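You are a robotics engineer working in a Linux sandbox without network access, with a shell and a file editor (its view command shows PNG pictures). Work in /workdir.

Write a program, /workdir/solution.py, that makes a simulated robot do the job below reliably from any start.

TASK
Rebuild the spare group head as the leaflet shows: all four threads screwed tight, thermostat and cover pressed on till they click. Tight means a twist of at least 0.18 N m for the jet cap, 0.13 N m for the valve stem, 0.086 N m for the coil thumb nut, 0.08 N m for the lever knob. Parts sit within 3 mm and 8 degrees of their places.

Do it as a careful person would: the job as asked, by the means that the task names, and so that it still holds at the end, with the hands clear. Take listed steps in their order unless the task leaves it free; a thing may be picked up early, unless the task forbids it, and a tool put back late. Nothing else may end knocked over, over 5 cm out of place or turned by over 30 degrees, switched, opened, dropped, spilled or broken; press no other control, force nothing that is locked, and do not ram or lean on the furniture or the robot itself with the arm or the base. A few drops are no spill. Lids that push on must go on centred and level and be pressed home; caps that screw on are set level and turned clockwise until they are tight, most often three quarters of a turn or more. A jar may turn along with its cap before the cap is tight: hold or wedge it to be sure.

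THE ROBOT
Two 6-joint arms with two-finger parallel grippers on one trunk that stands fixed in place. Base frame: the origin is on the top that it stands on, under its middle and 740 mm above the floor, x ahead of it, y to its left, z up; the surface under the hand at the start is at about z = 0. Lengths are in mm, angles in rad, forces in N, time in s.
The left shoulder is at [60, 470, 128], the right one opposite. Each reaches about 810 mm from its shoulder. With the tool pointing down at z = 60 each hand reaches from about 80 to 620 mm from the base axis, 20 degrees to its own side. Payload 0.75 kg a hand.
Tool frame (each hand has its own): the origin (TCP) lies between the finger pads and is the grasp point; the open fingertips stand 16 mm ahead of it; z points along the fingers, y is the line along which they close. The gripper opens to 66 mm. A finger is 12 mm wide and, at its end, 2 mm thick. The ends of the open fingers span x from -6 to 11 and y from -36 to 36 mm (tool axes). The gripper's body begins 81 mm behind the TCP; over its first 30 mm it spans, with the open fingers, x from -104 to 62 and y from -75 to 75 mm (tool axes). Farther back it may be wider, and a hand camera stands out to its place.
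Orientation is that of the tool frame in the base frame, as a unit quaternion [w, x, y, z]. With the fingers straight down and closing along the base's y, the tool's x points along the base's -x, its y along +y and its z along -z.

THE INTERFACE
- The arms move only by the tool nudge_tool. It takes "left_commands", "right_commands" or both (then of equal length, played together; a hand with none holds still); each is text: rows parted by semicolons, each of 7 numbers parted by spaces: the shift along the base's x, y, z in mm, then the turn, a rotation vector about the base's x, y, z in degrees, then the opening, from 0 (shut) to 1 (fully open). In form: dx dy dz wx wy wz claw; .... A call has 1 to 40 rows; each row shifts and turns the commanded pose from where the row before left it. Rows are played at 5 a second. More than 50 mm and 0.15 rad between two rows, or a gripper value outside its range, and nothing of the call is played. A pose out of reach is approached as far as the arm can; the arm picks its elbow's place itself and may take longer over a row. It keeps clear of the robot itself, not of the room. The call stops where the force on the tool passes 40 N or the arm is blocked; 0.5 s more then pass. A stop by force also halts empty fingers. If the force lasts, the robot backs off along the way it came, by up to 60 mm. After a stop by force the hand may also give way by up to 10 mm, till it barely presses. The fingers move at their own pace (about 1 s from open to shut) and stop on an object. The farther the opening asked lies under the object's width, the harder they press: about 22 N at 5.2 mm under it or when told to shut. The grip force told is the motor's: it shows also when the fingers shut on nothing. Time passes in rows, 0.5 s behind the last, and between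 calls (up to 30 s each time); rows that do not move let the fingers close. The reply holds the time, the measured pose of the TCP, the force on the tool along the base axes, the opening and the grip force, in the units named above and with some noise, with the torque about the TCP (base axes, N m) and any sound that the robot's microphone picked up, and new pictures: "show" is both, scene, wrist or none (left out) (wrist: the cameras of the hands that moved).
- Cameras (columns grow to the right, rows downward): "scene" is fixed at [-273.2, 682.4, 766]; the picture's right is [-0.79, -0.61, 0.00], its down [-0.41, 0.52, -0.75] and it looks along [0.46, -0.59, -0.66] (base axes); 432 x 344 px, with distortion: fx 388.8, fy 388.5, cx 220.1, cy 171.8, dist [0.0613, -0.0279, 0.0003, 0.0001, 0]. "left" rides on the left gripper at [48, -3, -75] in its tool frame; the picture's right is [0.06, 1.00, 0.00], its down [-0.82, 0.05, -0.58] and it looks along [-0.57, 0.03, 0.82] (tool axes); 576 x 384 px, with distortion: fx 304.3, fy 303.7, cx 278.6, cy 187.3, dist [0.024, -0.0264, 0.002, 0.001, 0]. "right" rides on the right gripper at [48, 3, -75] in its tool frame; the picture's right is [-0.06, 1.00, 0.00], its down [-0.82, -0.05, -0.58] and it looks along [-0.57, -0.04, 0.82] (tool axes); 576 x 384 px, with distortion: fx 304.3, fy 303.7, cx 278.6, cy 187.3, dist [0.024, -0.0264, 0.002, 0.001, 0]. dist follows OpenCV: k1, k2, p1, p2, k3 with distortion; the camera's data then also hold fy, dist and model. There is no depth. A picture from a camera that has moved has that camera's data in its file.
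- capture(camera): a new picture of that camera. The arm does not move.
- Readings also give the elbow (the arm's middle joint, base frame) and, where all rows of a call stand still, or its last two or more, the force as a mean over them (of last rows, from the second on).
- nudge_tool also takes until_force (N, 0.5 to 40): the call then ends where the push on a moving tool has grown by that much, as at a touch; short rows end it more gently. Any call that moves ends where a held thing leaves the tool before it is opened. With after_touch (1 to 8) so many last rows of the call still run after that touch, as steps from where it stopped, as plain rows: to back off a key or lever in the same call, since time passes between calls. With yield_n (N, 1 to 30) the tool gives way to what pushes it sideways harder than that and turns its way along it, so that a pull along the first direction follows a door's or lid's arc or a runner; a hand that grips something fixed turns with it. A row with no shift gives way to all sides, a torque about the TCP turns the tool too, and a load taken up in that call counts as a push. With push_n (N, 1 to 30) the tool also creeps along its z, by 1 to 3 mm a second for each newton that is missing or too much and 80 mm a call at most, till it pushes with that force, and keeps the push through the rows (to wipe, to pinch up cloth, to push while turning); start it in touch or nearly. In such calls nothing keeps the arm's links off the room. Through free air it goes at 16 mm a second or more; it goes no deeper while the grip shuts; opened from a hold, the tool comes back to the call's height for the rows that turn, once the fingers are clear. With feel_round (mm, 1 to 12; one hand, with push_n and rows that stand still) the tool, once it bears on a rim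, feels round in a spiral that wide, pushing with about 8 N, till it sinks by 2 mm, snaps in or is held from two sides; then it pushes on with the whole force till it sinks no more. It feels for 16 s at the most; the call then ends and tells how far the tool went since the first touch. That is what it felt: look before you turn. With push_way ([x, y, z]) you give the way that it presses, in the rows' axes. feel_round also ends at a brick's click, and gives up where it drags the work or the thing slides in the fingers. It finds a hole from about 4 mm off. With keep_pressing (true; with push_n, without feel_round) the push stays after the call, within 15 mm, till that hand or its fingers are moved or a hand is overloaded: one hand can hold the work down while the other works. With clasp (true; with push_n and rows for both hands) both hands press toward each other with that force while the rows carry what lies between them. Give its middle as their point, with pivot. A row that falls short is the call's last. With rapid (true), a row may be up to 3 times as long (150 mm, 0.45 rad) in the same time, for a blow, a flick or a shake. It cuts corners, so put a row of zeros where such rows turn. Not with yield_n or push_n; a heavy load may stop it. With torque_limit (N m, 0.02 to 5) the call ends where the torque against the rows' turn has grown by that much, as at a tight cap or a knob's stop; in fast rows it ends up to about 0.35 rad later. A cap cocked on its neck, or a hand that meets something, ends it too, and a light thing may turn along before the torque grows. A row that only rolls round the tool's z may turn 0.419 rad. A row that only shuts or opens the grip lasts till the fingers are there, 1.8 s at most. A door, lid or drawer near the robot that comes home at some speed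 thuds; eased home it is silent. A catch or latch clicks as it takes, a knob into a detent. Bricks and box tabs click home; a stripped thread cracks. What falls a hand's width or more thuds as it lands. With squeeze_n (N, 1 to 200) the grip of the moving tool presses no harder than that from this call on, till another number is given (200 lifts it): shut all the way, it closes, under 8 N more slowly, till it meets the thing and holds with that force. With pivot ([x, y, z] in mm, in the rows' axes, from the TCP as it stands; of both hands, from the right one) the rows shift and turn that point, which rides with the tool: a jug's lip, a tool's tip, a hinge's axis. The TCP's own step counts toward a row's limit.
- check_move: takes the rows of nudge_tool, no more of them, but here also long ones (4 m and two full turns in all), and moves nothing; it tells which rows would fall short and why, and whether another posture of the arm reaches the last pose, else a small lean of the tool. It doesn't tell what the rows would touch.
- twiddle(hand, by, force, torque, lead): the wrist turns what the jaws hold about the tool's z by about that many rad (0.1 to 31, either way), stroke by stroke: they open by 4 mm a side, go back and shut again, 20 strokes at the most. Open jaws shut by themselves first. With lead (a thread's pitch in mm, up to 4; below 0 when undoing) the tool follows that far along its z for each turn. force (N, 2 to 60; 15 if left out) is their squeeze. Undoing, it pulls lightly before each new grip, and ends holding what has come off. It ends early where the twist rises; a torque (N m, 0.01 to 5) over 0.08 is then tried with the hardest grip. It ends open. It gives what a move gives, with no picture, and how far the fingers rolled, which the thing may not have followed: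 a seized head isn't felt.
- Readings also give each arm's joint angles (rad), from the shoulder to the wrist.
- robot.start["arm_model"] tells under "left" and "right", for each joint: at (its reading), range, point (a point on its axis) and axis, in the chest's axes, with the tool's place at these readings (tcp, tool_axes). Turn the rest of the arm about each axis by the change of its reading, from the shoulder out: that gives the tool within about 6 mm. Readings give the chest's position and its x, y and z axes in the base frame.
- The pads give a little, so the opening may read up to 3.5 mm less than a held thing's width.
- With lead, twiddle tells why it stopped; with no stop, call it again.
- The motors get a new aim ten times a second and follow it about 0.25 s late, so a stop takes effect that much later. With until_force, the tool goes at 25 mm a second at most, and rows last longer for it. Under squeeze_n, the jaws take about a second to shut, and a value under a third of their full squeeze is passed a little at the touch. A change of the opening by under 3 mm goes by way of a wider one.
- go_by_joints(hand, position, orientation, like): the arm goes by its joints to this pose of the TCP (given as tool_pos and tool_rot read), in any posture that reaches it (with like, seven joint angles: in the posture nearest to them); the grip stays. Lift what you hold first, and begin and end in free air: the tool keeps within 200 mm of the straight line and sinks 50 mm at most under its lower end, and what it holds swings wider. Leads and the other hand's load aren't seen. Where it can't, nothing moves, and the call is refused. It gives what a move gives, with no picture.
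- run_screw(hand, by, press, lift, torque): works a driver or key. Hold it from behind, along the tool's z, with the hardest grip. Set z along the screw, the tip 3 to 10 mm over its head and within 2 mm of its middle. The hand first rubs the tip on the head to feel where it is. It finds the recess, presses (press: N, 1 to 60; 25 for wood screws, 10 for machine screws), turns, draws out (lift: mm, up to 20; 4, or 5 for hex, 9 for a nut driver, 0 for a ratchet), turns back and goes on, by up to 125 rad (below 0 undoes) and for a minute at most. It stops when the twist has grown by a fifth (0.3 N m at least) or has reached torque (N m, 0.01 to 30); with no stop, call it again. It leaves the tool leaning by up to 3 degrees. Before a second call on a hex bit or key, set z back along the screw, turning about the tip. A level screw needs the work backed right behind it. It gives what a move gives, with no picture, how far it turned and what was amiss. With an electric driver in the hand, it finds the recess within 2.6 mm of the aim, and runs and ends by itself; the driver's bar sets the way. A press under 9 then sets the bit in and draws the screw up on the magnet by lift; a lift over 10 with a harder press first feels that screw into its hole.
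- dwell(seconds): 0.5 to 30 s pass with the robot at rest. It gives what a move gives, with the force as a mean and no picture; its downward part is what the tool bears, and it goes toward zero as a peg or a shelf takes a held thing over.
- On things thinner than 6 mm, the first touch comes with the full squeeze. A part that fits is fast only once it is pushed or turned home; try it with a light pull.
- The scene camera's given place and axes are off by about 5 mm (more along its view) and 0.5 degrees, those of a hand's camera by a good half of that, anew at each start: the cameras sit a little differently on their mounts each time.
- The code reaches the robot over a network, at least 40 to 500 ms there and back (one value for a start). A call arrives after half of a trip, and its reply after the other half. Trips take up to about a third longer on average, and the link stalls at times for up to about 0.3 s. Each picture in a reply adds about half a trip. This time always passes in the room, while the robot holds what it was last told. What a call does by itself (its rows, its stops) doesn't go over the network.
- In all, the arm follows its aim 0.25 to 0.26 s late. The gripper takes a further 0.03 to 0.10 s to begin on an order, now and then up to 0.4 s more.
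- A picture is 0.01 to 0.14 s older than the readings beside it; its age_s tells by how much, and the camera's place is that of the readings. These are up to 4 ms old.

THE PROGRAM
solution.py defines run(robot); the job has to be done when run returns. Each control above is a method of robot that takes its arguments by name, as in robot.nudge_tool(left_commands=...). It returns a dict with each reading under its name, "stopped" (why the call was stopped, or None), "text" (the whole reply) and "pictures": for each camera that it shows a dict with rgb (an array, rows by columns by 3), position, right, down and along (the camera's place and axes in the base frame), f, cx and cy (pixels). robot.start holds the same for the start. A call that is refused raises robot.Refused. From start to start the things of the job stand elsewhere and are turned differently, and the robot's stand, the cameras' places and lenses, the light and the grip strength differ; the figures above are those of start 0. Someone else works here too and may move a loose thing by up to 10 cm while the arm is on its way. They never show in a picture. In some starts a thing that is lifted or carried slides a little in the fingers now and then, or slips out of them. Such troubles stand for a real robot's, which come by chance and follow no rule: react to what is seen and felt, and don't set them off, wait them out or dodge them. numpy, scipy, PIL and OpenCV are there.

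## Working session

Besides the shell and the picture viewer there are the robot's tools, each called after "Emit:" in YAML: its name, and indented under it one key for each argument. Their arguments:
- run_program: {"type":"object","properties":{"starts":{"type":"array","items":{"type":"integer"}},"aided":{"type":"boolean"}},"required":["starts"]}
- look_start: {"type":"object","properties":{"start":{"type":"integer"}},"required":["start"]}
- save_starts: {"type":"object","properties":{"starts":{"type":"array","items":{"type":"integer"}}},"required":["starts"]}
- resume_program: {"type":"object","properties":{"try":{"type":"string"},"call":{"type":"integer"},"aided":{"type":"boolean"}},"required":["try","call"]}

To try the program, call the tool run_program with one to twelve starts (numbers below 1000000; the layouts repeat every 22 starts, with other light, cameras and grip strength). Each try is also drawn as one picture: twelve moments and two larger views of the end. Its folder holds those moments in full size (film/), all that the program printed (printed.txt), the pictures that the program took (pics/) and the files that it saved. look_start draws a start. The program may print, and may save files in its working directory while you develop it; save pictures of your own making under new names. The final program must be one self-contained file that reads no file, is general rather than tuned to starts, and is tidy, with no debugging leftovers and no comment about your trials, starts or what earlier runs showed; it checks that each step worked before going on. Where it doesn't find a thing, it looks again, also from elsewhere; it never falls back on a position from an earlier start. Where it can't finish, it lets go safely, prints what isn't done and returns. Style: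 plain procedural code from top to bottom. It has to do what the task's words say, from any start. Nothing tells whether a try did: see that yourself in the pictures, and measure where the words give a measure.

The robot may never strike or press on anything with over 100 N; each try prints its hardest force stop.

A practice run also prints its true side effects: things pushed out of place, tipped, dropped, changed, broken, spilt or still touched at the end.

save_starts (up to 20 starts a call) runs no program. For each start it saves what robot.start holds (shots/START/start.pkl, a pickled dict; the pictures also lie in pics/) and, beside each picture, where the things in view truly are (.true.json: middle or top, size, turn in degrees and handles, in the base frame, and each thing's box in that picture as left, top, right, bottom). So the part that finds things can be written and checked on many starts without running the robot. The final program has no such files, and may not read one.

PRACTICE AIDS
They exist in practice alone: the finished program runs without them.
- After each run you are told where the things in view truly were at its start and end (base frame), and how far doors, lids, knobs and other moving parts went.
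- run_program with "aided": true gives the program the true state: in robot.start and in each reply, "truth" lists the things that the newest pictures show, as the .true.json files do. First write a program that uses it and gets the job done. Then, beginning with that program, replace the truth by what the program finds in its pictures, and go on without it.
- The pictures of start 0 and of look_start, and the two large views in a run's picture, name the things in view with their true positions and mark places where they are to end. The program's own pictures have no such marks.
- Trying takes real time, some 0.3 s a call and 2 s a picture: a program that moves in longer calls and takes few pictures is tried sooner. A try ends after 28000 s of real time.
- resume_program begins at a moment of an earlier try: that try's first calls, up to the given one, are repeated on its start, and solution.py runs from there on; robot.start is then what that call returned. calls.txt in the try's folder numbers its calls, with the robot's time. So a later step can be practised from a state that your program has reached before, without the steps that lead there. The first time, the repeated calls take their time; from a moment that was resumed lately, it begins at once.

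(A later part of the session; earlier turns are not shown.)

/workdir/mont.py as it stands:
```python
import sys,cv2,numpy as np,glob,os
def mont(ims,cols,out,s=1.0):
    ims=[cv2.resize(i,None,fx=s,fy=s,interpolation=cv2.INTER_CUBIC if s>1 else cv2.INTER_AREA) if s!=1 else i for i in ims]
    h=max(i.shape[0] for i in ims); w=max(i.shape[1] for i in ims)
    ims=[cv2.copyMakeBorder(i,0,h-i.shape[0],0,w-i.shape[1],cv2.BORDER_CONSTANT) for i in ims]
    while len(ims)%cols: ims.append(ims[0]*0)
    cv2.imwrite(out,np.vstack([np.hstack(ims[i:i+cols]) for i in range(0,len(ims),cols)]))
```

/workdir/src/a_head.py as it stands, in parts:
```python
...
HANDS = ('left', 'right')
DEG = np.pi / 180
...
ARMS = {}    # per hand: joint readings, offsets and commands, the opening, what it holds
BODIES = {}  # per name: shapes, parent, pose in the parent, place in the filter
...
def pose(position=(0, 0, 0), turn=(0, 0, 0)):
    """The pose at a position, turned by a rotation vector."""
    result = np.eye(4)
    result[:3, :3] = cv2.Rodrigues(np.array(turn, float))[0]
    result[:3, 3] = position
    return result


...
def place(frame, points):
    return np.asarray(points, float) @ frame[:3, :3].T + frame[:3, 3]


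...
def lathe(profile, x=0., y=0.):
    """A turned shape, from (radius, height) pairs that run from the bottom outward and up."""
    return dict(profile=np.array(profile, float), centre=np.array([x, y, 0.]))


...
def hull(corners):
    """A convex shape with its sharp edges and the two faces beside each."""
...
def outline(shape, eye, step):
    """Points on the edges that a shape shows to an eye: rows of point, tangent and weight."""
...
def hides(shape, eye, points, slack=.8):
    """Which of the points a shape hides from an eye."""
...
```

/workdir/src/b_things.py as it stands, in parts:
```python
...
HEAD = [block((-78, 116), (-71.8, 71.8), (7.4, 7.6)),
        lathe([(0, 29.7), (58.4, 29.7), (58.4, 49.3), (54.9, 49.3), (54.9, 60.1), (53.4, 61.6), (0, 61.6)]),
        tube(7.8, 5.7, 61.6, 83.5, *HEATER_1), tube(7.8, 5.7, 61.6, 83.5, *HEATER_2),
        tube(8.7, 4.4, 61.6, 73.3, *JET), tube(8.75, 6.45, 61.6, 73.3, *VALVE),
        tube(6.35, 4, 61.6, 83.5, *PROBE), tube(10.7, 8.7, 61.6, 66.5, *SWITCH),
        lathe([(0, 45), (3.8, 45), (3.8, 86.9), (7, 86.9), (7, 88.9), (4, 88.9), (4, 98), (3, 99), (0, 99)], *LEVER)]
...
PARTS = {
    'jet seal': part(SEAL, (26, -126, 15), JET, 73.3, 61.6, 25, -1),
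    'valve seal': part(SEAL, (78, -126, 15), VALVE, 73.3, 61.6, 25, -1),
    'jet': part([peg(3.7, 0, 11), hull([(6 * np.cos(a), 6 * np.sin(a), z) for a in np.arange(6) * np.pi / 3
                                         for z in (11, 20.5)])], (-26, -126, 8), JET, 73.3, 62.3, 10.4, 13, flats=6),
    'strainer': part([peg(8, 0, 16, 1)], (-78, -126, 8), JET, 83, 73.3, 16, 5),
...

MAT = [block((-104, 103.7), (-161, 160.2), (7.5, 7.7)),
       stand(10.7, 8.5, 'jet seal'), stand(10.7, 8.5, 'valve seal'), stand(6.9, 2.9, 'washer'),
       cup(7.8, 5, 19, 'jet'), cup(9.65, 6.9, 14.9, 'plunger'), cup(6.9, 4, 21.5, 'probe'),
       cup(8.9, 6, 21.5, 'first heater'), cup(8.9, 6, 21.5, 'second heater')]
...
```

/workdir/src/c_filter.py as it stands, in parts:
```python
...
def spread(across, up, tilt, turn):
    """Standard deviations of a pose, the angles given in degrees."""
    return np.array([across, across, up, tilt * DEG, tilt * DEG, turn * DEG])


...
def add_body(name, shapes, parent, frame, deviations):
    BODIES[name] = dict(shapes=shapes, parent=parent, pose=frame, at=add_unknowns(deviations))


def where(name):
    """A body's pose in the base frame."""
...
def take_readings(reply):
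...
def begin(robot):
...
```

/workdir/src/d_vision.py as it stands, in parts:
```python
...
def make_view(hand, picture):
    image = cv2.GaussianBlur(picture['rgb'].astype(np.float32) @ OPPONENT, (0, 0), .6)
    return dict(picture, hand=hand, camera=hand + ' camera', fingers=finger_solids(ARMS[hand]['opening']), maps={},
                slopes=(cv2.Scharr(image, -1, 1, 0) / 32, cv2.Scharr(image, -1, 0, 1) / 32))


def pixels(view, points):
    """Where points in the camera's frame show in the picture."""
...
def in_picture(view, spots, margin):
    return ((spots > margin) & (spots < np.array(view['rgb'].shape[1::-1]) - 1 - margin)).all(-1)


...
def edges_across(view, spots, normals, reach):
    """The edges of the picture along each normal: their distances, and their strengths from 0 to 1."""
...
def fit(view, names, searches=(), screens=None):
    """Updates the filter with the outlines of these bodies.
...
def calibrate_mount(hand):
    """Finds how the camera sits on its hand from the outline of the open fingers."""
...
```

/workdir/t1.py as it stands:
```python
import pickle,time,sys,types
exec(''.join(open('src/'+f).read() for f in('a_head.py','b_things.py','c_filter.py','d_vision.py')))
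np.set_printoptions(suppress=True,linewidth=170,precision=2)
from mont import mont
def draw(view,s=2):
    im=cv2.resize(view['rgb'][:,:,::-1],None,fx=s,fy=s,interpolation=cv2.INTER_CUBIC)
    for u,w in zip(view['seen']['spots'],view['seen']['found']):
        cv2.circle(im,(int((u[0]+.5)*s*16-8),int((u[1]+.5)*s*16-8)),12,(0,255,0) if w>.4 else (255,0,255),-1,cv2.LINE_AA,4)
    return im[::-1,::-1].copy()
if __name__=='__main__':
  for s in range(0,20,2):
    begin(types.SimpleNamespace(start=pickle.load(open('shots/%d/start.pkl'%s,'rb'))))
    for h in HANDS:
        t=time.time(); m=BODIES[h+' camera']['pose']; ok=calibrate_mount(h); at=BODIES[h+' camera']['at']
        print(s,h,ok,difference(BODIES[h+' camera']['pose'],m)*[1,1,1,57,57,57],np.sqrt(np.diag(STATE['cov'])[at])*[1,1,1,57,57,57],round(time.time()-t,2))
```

View /workdir/v/a.png

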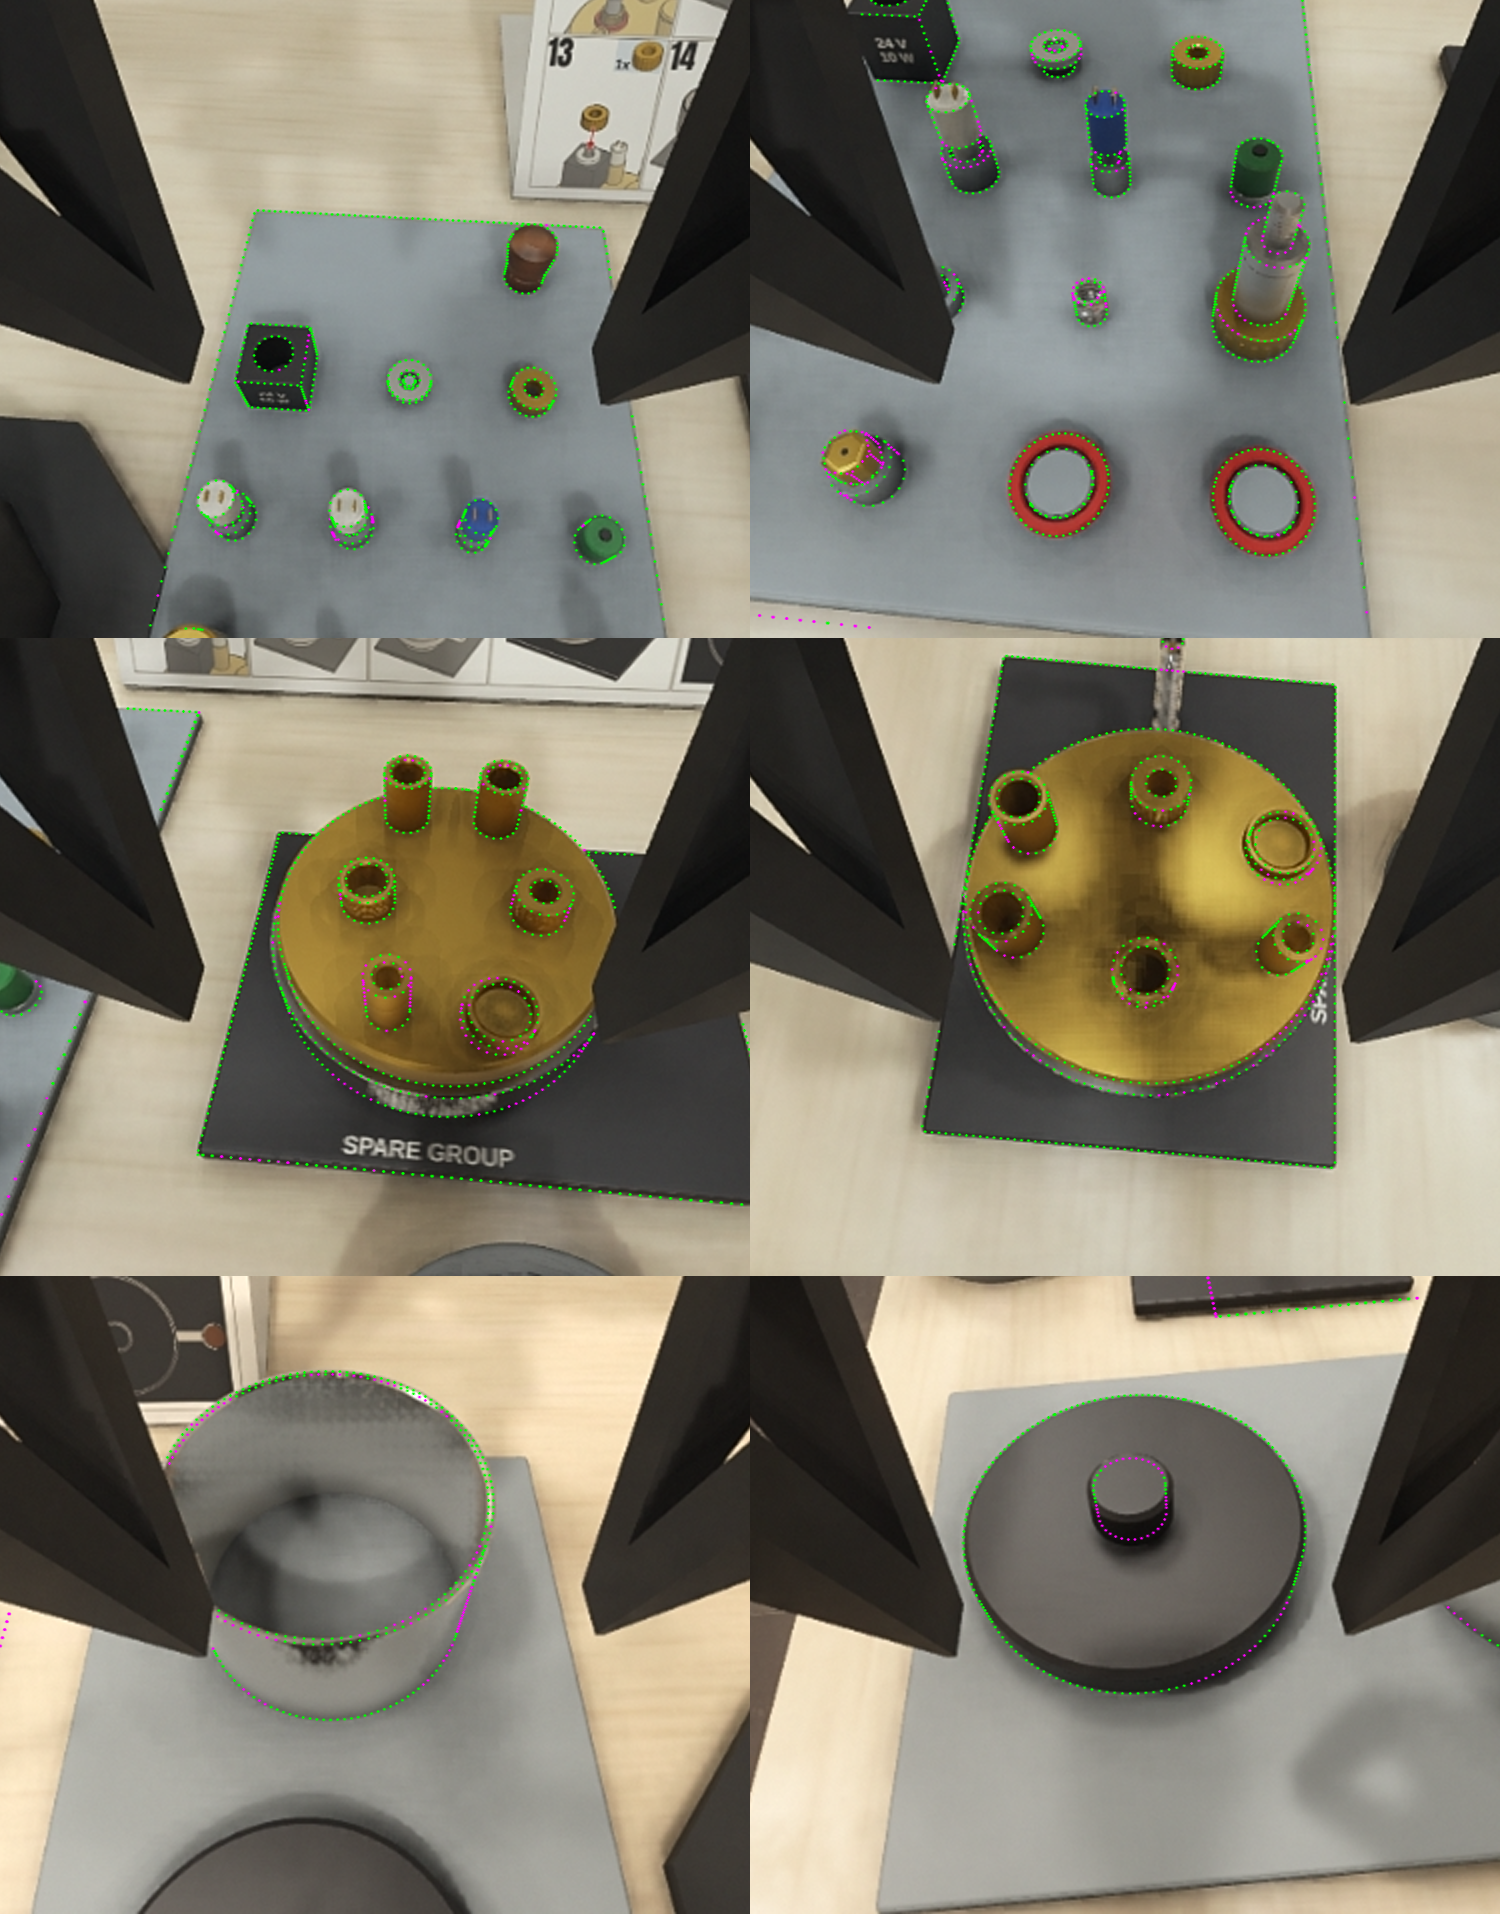

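```bash
cd /workdir && sed -i 's/(-161, 160.2)/(-158.5, 160.2)/' src/b_things.py && cat > t3.py <<'E'
from t1 import *
import t1
def setup(s):
    begin(types.SimpleNamespace(start=pickle.load(open('shots/%d/start.pkl'%s,'rb'))))
    for h in HANDS: calibrate_mount(h)
    add_body('mat',MAT,None,pose((138,265,0),(0,0,-90*DEG)),spread(5,.1,.03,1))
    for n,p in PARTS.items():
        if p['slot']: add_body(n,p['shapes'],'mat',pose(p['slot']),spread(.2,.05,.3,.5))
    add_body('head',HEAD,None,pose((143,24,0),(0,0,-90*DEG)),spread(.3,.1,.03,.3))
    add_body('jacket',PARTS['jacket']['shapes'],None,pose((220,-245,8)),spread(.3,.2,.1,.1))
    add_body('cover',PARTS['cover']['shapes'],None,pose((62,-231,8)),spread(.3,.2,.1,.1))
L=pickle.load(open('runs/004_start0/L.pkl','rb')); L6=[r for t,r in pickle.load(open('runs/006_start0/L.pkl','rb'))]
setup(0); V=[]
for i,r in enumerate([L[1],L[3],L[13],L6[0],L6[9],L6[10],L[23],L[24],L[25]]+L[19:23]+L6[32:35]):
    h=list(r['pictures'])[0]; take_readings(r); v=make_view(h,r['pictures'][h])
    a='mat' if i in(0,1,3,4,5) else 'head' if i<9 else 'jacket' if i in(9,10,13) else 'cover'
    q=fit(v,[n for n,b in BODIES.items() if b['shapes'] and (a in (n,b['parent']) or i>8 and n in('jacket','cover'))],[a]); print(i,a,round(q[a][0],2),ARMS[h]['offsets']/DEG)
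    V.append((v,{n:inv(where(v['camera']))@where(n) for n in BODIES}))
pickle.dump(V,open('v/V.pkl','wb'))
def crop(v,T,c,r,s):
    u=pixels(v,place(T,c)); im=draw(v,s)[::-1,::-1]; im=cv2.copyMakeBorder(im,*[r*s]*4,cv2.BORDER_CONSTANT); x,y=(u*s).astype(int)
    return (255*(im[y:y+2*r*s,x:x+2*r*s][::-1,::-1]/255.)**.7).astype(np.uint8)
mont([crop(V[i][0],V[i][1]['jet'],[0,0,14],28,9) for i in(1,3,5)]+[crop(V[i][0],V[i][1]['cover'],[0,0,20],126,2) for i in(11,12,14)]+[crop(V[i][0],V[i][1]['jacket'],[0,0,50],126,2) for i in(9,10,13)],3,'v/a.png')
E
OPENBLAS_NUM_THREADS=1 python3 t3.py
```

```text
0 mat 0.73 [-0.43 -0.47  0.16  1.27  0.15  0.52]
1 mat 0.77 [-0.5   0.13 -0.25  1.32  0.04  0.63]
2 head 0.66 [-0.59 -0.14  0.09  1.58  0.18  0.72]
3 mat 0.75 [-0.53 -0.13  0.05  1.47  0.16  0.78]
4 mat 0.68 [-0.56 -0.09 -0.    1.51  0.21  0.73]
5 mat 0.67 [-0.56 -0.07 -0.04  1.52  0.23  0.76]
6 head 0.72 [-2.18  0.22 -0.59  2.34  3.82 -2.53]
7 head 0.64 [-2.42  0.22 -0.54  2.75  3.7  -2.42]
8 head 0.63 [-2.44  0.33 -0.69  2.87  3.89 -2.32]
9 jacket 0.57 [-2.43  0.46 -0.87  2.76  4.05 -2.33]
10 jacket 0.55 [-2.29  0.44 -0.83  2.67  3.83 -1.89]
11 cover 0.39 [-2.22  0.33 -0.7   2.6   3.76 -1.56]
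12 cover 0.12 [-2.22  0.33 -0.7   2.6   3.76 -1.56]
13 jacket 0.52 [-2.17  0.32 -0.69  2.52  3.73 -1.39]
14 cover 0.22 [-2.29  0.27 -0.64  2.68  3.8  -1.5 ]
15 cover 0.39 [-2.25  0.18 -0.51  2.62  3.64 -1.43]
```

View /workdir/v/a.png

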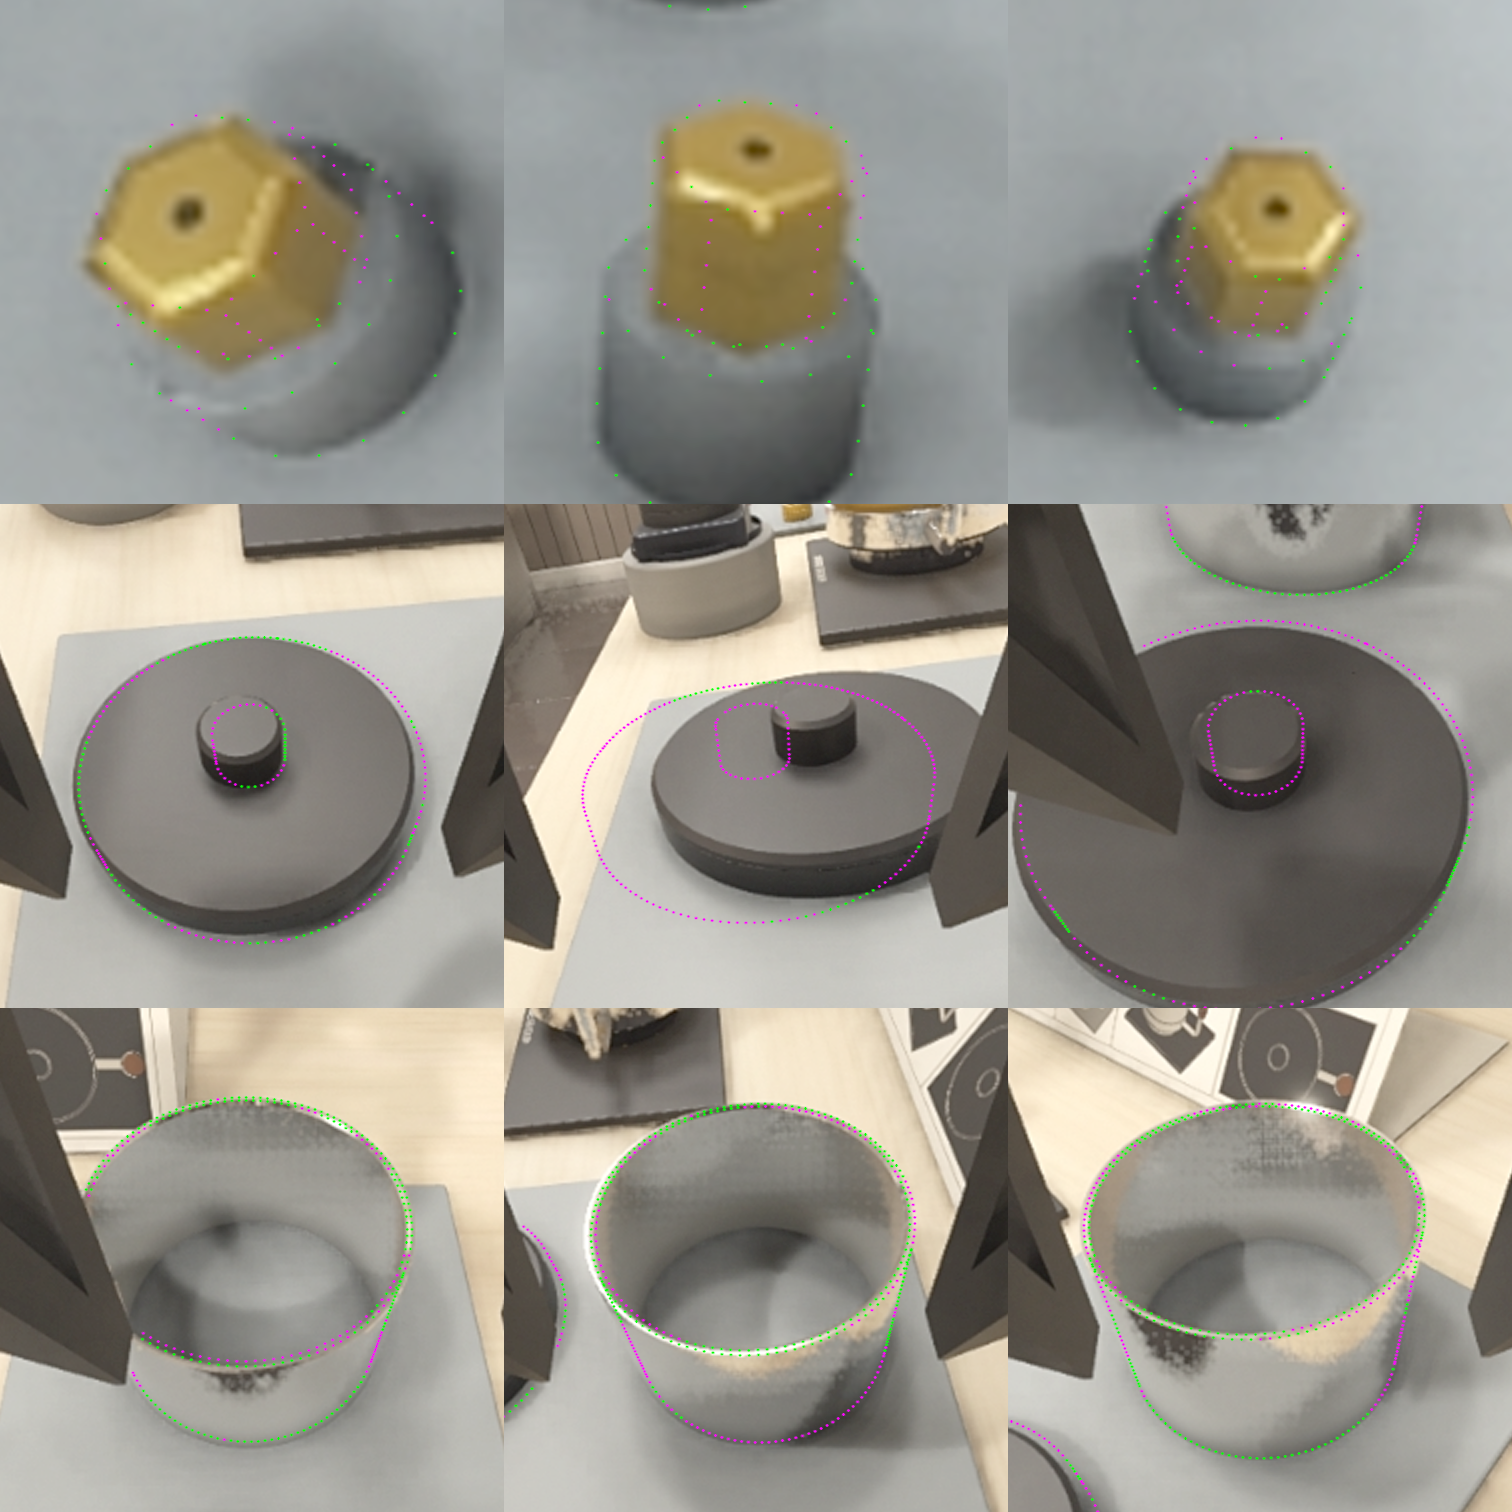

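```bash
cd /workdir && cat > dimfit.py <<'E'
from t1 import *
from scipy.spatial import cKDTree
def pts(v,T,shapes,others=(),occl=True):
    eye=inv(T)[:3,3]; R=np.vstack([outline(s,eye,2*max(90,norm(eye))/304) for s in shapes])
    if occl:
        for s in shapes: R=R[~hides(s,eye,R[:,:3])]
        for To,ss in others:
            M=inv(To)@T
            for s in ss: R=R[~hides(s,inv(To)[:3,3],place(M,R[:,:3]))]
        R=R[in_picture(v,pixels(v,place(T,R[:,:3])),4)]
    U=pixels(v,place(T,R[:,:3])); t=pixels(v,place(T,R[:,:3]+.01*R[:,3:6]))-U; t/=norm(t,axis=1)[:,None]+1e-12
    return R,U,np.c_[-t[:,1],t[:,0]]
def dimfit(items,fn,par,psig,sigs=(4,3,3,2,2,1.5,1.5,1,1,1),dsig=2.):
    """items: (view,T body in cam,others)"""
    par=dict(par); p0=dict(par); K=list(par); n=len(items); x=np.zeros((n,6))
    for sig in sigs:
        H=np.diag(np.r_[np.tile(1/psig**2,n),[1/dsig**2]*len(K)]); b=-H@np.r_[x.ravel(),[par[k]-p0[k] for k in K]]; q=[]
        for i,(v,T0,others) in enumerate(items):
            T=T0@pose(x[i,:3],x[i,3:]); R,U,N=pts(v,T,fn(par),others)
            if len(U)<3: continue
            d,st=edges_across(v,U,N,int(2.5*sig+1)); be=st*np.exp(-.5*(d/sig)**2); s=be.sum(1); w=R[:,6]*s/(s+.25)/(.5*sig)**2/4; d=(be*d).sum(1)/(s+1e-9)
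            J=[((pixels(v,place(T@pose(e[:3],e[3:]),R[:,:3]))-U)*N).sum(1)/1e-5 for e in np.eye(6)*1e-5]
            for k in K:
                R2,U2,_=pts(v,T,fn({**par,k:par[k]+.002}),occl=False); dd,j=cKDTree(R2[:,:3]).query(R[:,:3]); J.append(((U2[j]-U)*N).sum(1)/.002*(dd<.02))
            J=np.array(J).T; idx=np.r_[6*i:6*i+6,6*n:len(H)]; H[np.ix_(idx,idx)]+=J.T@(J*w[:,None]); b[idx]+=J.T@(w*d)
            v['seen']=dict(spots=U,found=be.max(1)); q.append((R[:,6]@be.max(1))/R[:,6].sum())
        dx=np.linalg.solve(H,b); x+=dx[:6*n].reshape(-1,6)
        for k,e in zip(K,dx[6*n:]): par[k]+=e
    print({k:round(float(v),2) for k,v in par.items()},np.sqrt(np.diag(inv(H))[6*n:]),np.array(q))
    return par,x
def crop(v,T,c,r,s,g=.7):
    u=pixels(v,place(T,c)); im=draw(v,s)[::-1,::-1]; im=cv2.copyMakeBorder(im,*[r*s]*4,cv2.BORDER_CONSTANT); x,y=(u*s).astype(int).clip(0,[576*s,384*s])
    return (255*(im[y:y+2*r*s,x:x+2*r*s][::-1,::-1]/255.)**g).astype(np.uint8)
if __name__=='__main__':
    V=pickle.load(open('v/V.pkl','rb'))
    it=lambda n,ids:[(dict(V[i][0]),V[i][1][n],[(V[i][1][V[i][0]['hand']],V[i][0]['fingers'])]) for i in ids]
    A=it('cover',(11,14,15))
    p,x=dimfit(A,lambda p:[lathe([(0,0),(p['R0'],0),(p['R0'],p['h0']),(p['R'],p['h0']),(p['R'],p['h']-p['b']),(p['R']-p['b'],p['h']),(p['r'],p['h']),(p['r'],p['H']-p['c']),(p['r']-p['c'],p['H']),(0,p['H'])])],dict(R0=60,h0=12,R=61,h=18,b=1.5,r=14,H=34,c=1.5),spread(2,1,.3,.1)); print(x*[1,1,1,57,57,57])
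    B=it('jacket',(9,10,13))
    p,x=dimfit(B,lambda p:[lathe([(p['i'],0),(p['R'],0),(p['R'],p['h']),(p['i'],p['h']),(p['i'],0)])],dict(R=58,i=55.8,h=80),spread(2,1,.3,.1)); print(x*[1,1,1,57,57,57])
    C=it('jet',(0,1,3,5))
    p,x=dimfit(C,lambda p:[hull([(r*np.sin(a),r*np.cos(a),z) for a in np.arange(6)*np.pi/3 for r,z in((p['r'],p['z0']),(p['r'],p['z1']))])],dict(r=6,z0=11,z1=20.3),spread(.3,.1,.1,.1),(2,1.5,1,1,1)); print(x*[1,1,1,57,57,57])
    mont([crop(v,T,[0,0,20],126,2,.5) for v,T,_ in A]+[crop(v,T,[0,0,50],126,2) for v,T,_ in B],3,'v/a.png')
E
OPENBLAS_NUM_THREADS=1 python3 dimfit.py
```

```text
{'R0': 60.06, 'h0': 5.81, 'R': 60.41, 'h': 21.43, 'b': 2.48, 'r': 14.49, 'H': 36.36, 'c': 0.23} [0.32 0.52 0.25 0.5  0.36 0.1  1.32 1.34] [0.73 0.54 0.7 ]
[[-2.95 -1.04  0.66 -0.16 -0.19 -0.  ]
 [-4.22  0.55 -0.71 -0.18 -0.29 -0.  ]
 [-0.55 -0.56 -0.83 -0.17 -0.2   0.  ]]
{'R': 57.46, 'i': 57.29, 'h': 82.24} [0.18 0.18 0.34] [0.64 0.62 0.62]
[[-1.45  0.38 -0.8   0.35 -0.27  0.  ]
 [-0.91 -1.79 -0.03 -0.56 -0.32  0.  ]
 [-1.39 -0.81  0.45 -0.22  0.09 -0.  ]]
{'r': 5.85, 'z0': 10.83, 'z1': 20.22} [0.06 0.3  0.25] [0.44 0.75 0.8  0.73]
[[-0.67 -0.24  0.    0.01 -0.02  0.  ]
 [-0.35 -0.25  0.01  0.01 -0.01 -0.  ]
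 [-0.35 -0.05 -0.01 -0.   -0.02  0.  ]
 [-0.22 -0.37 -0.01  0.01 -0.    0.  ]]
```

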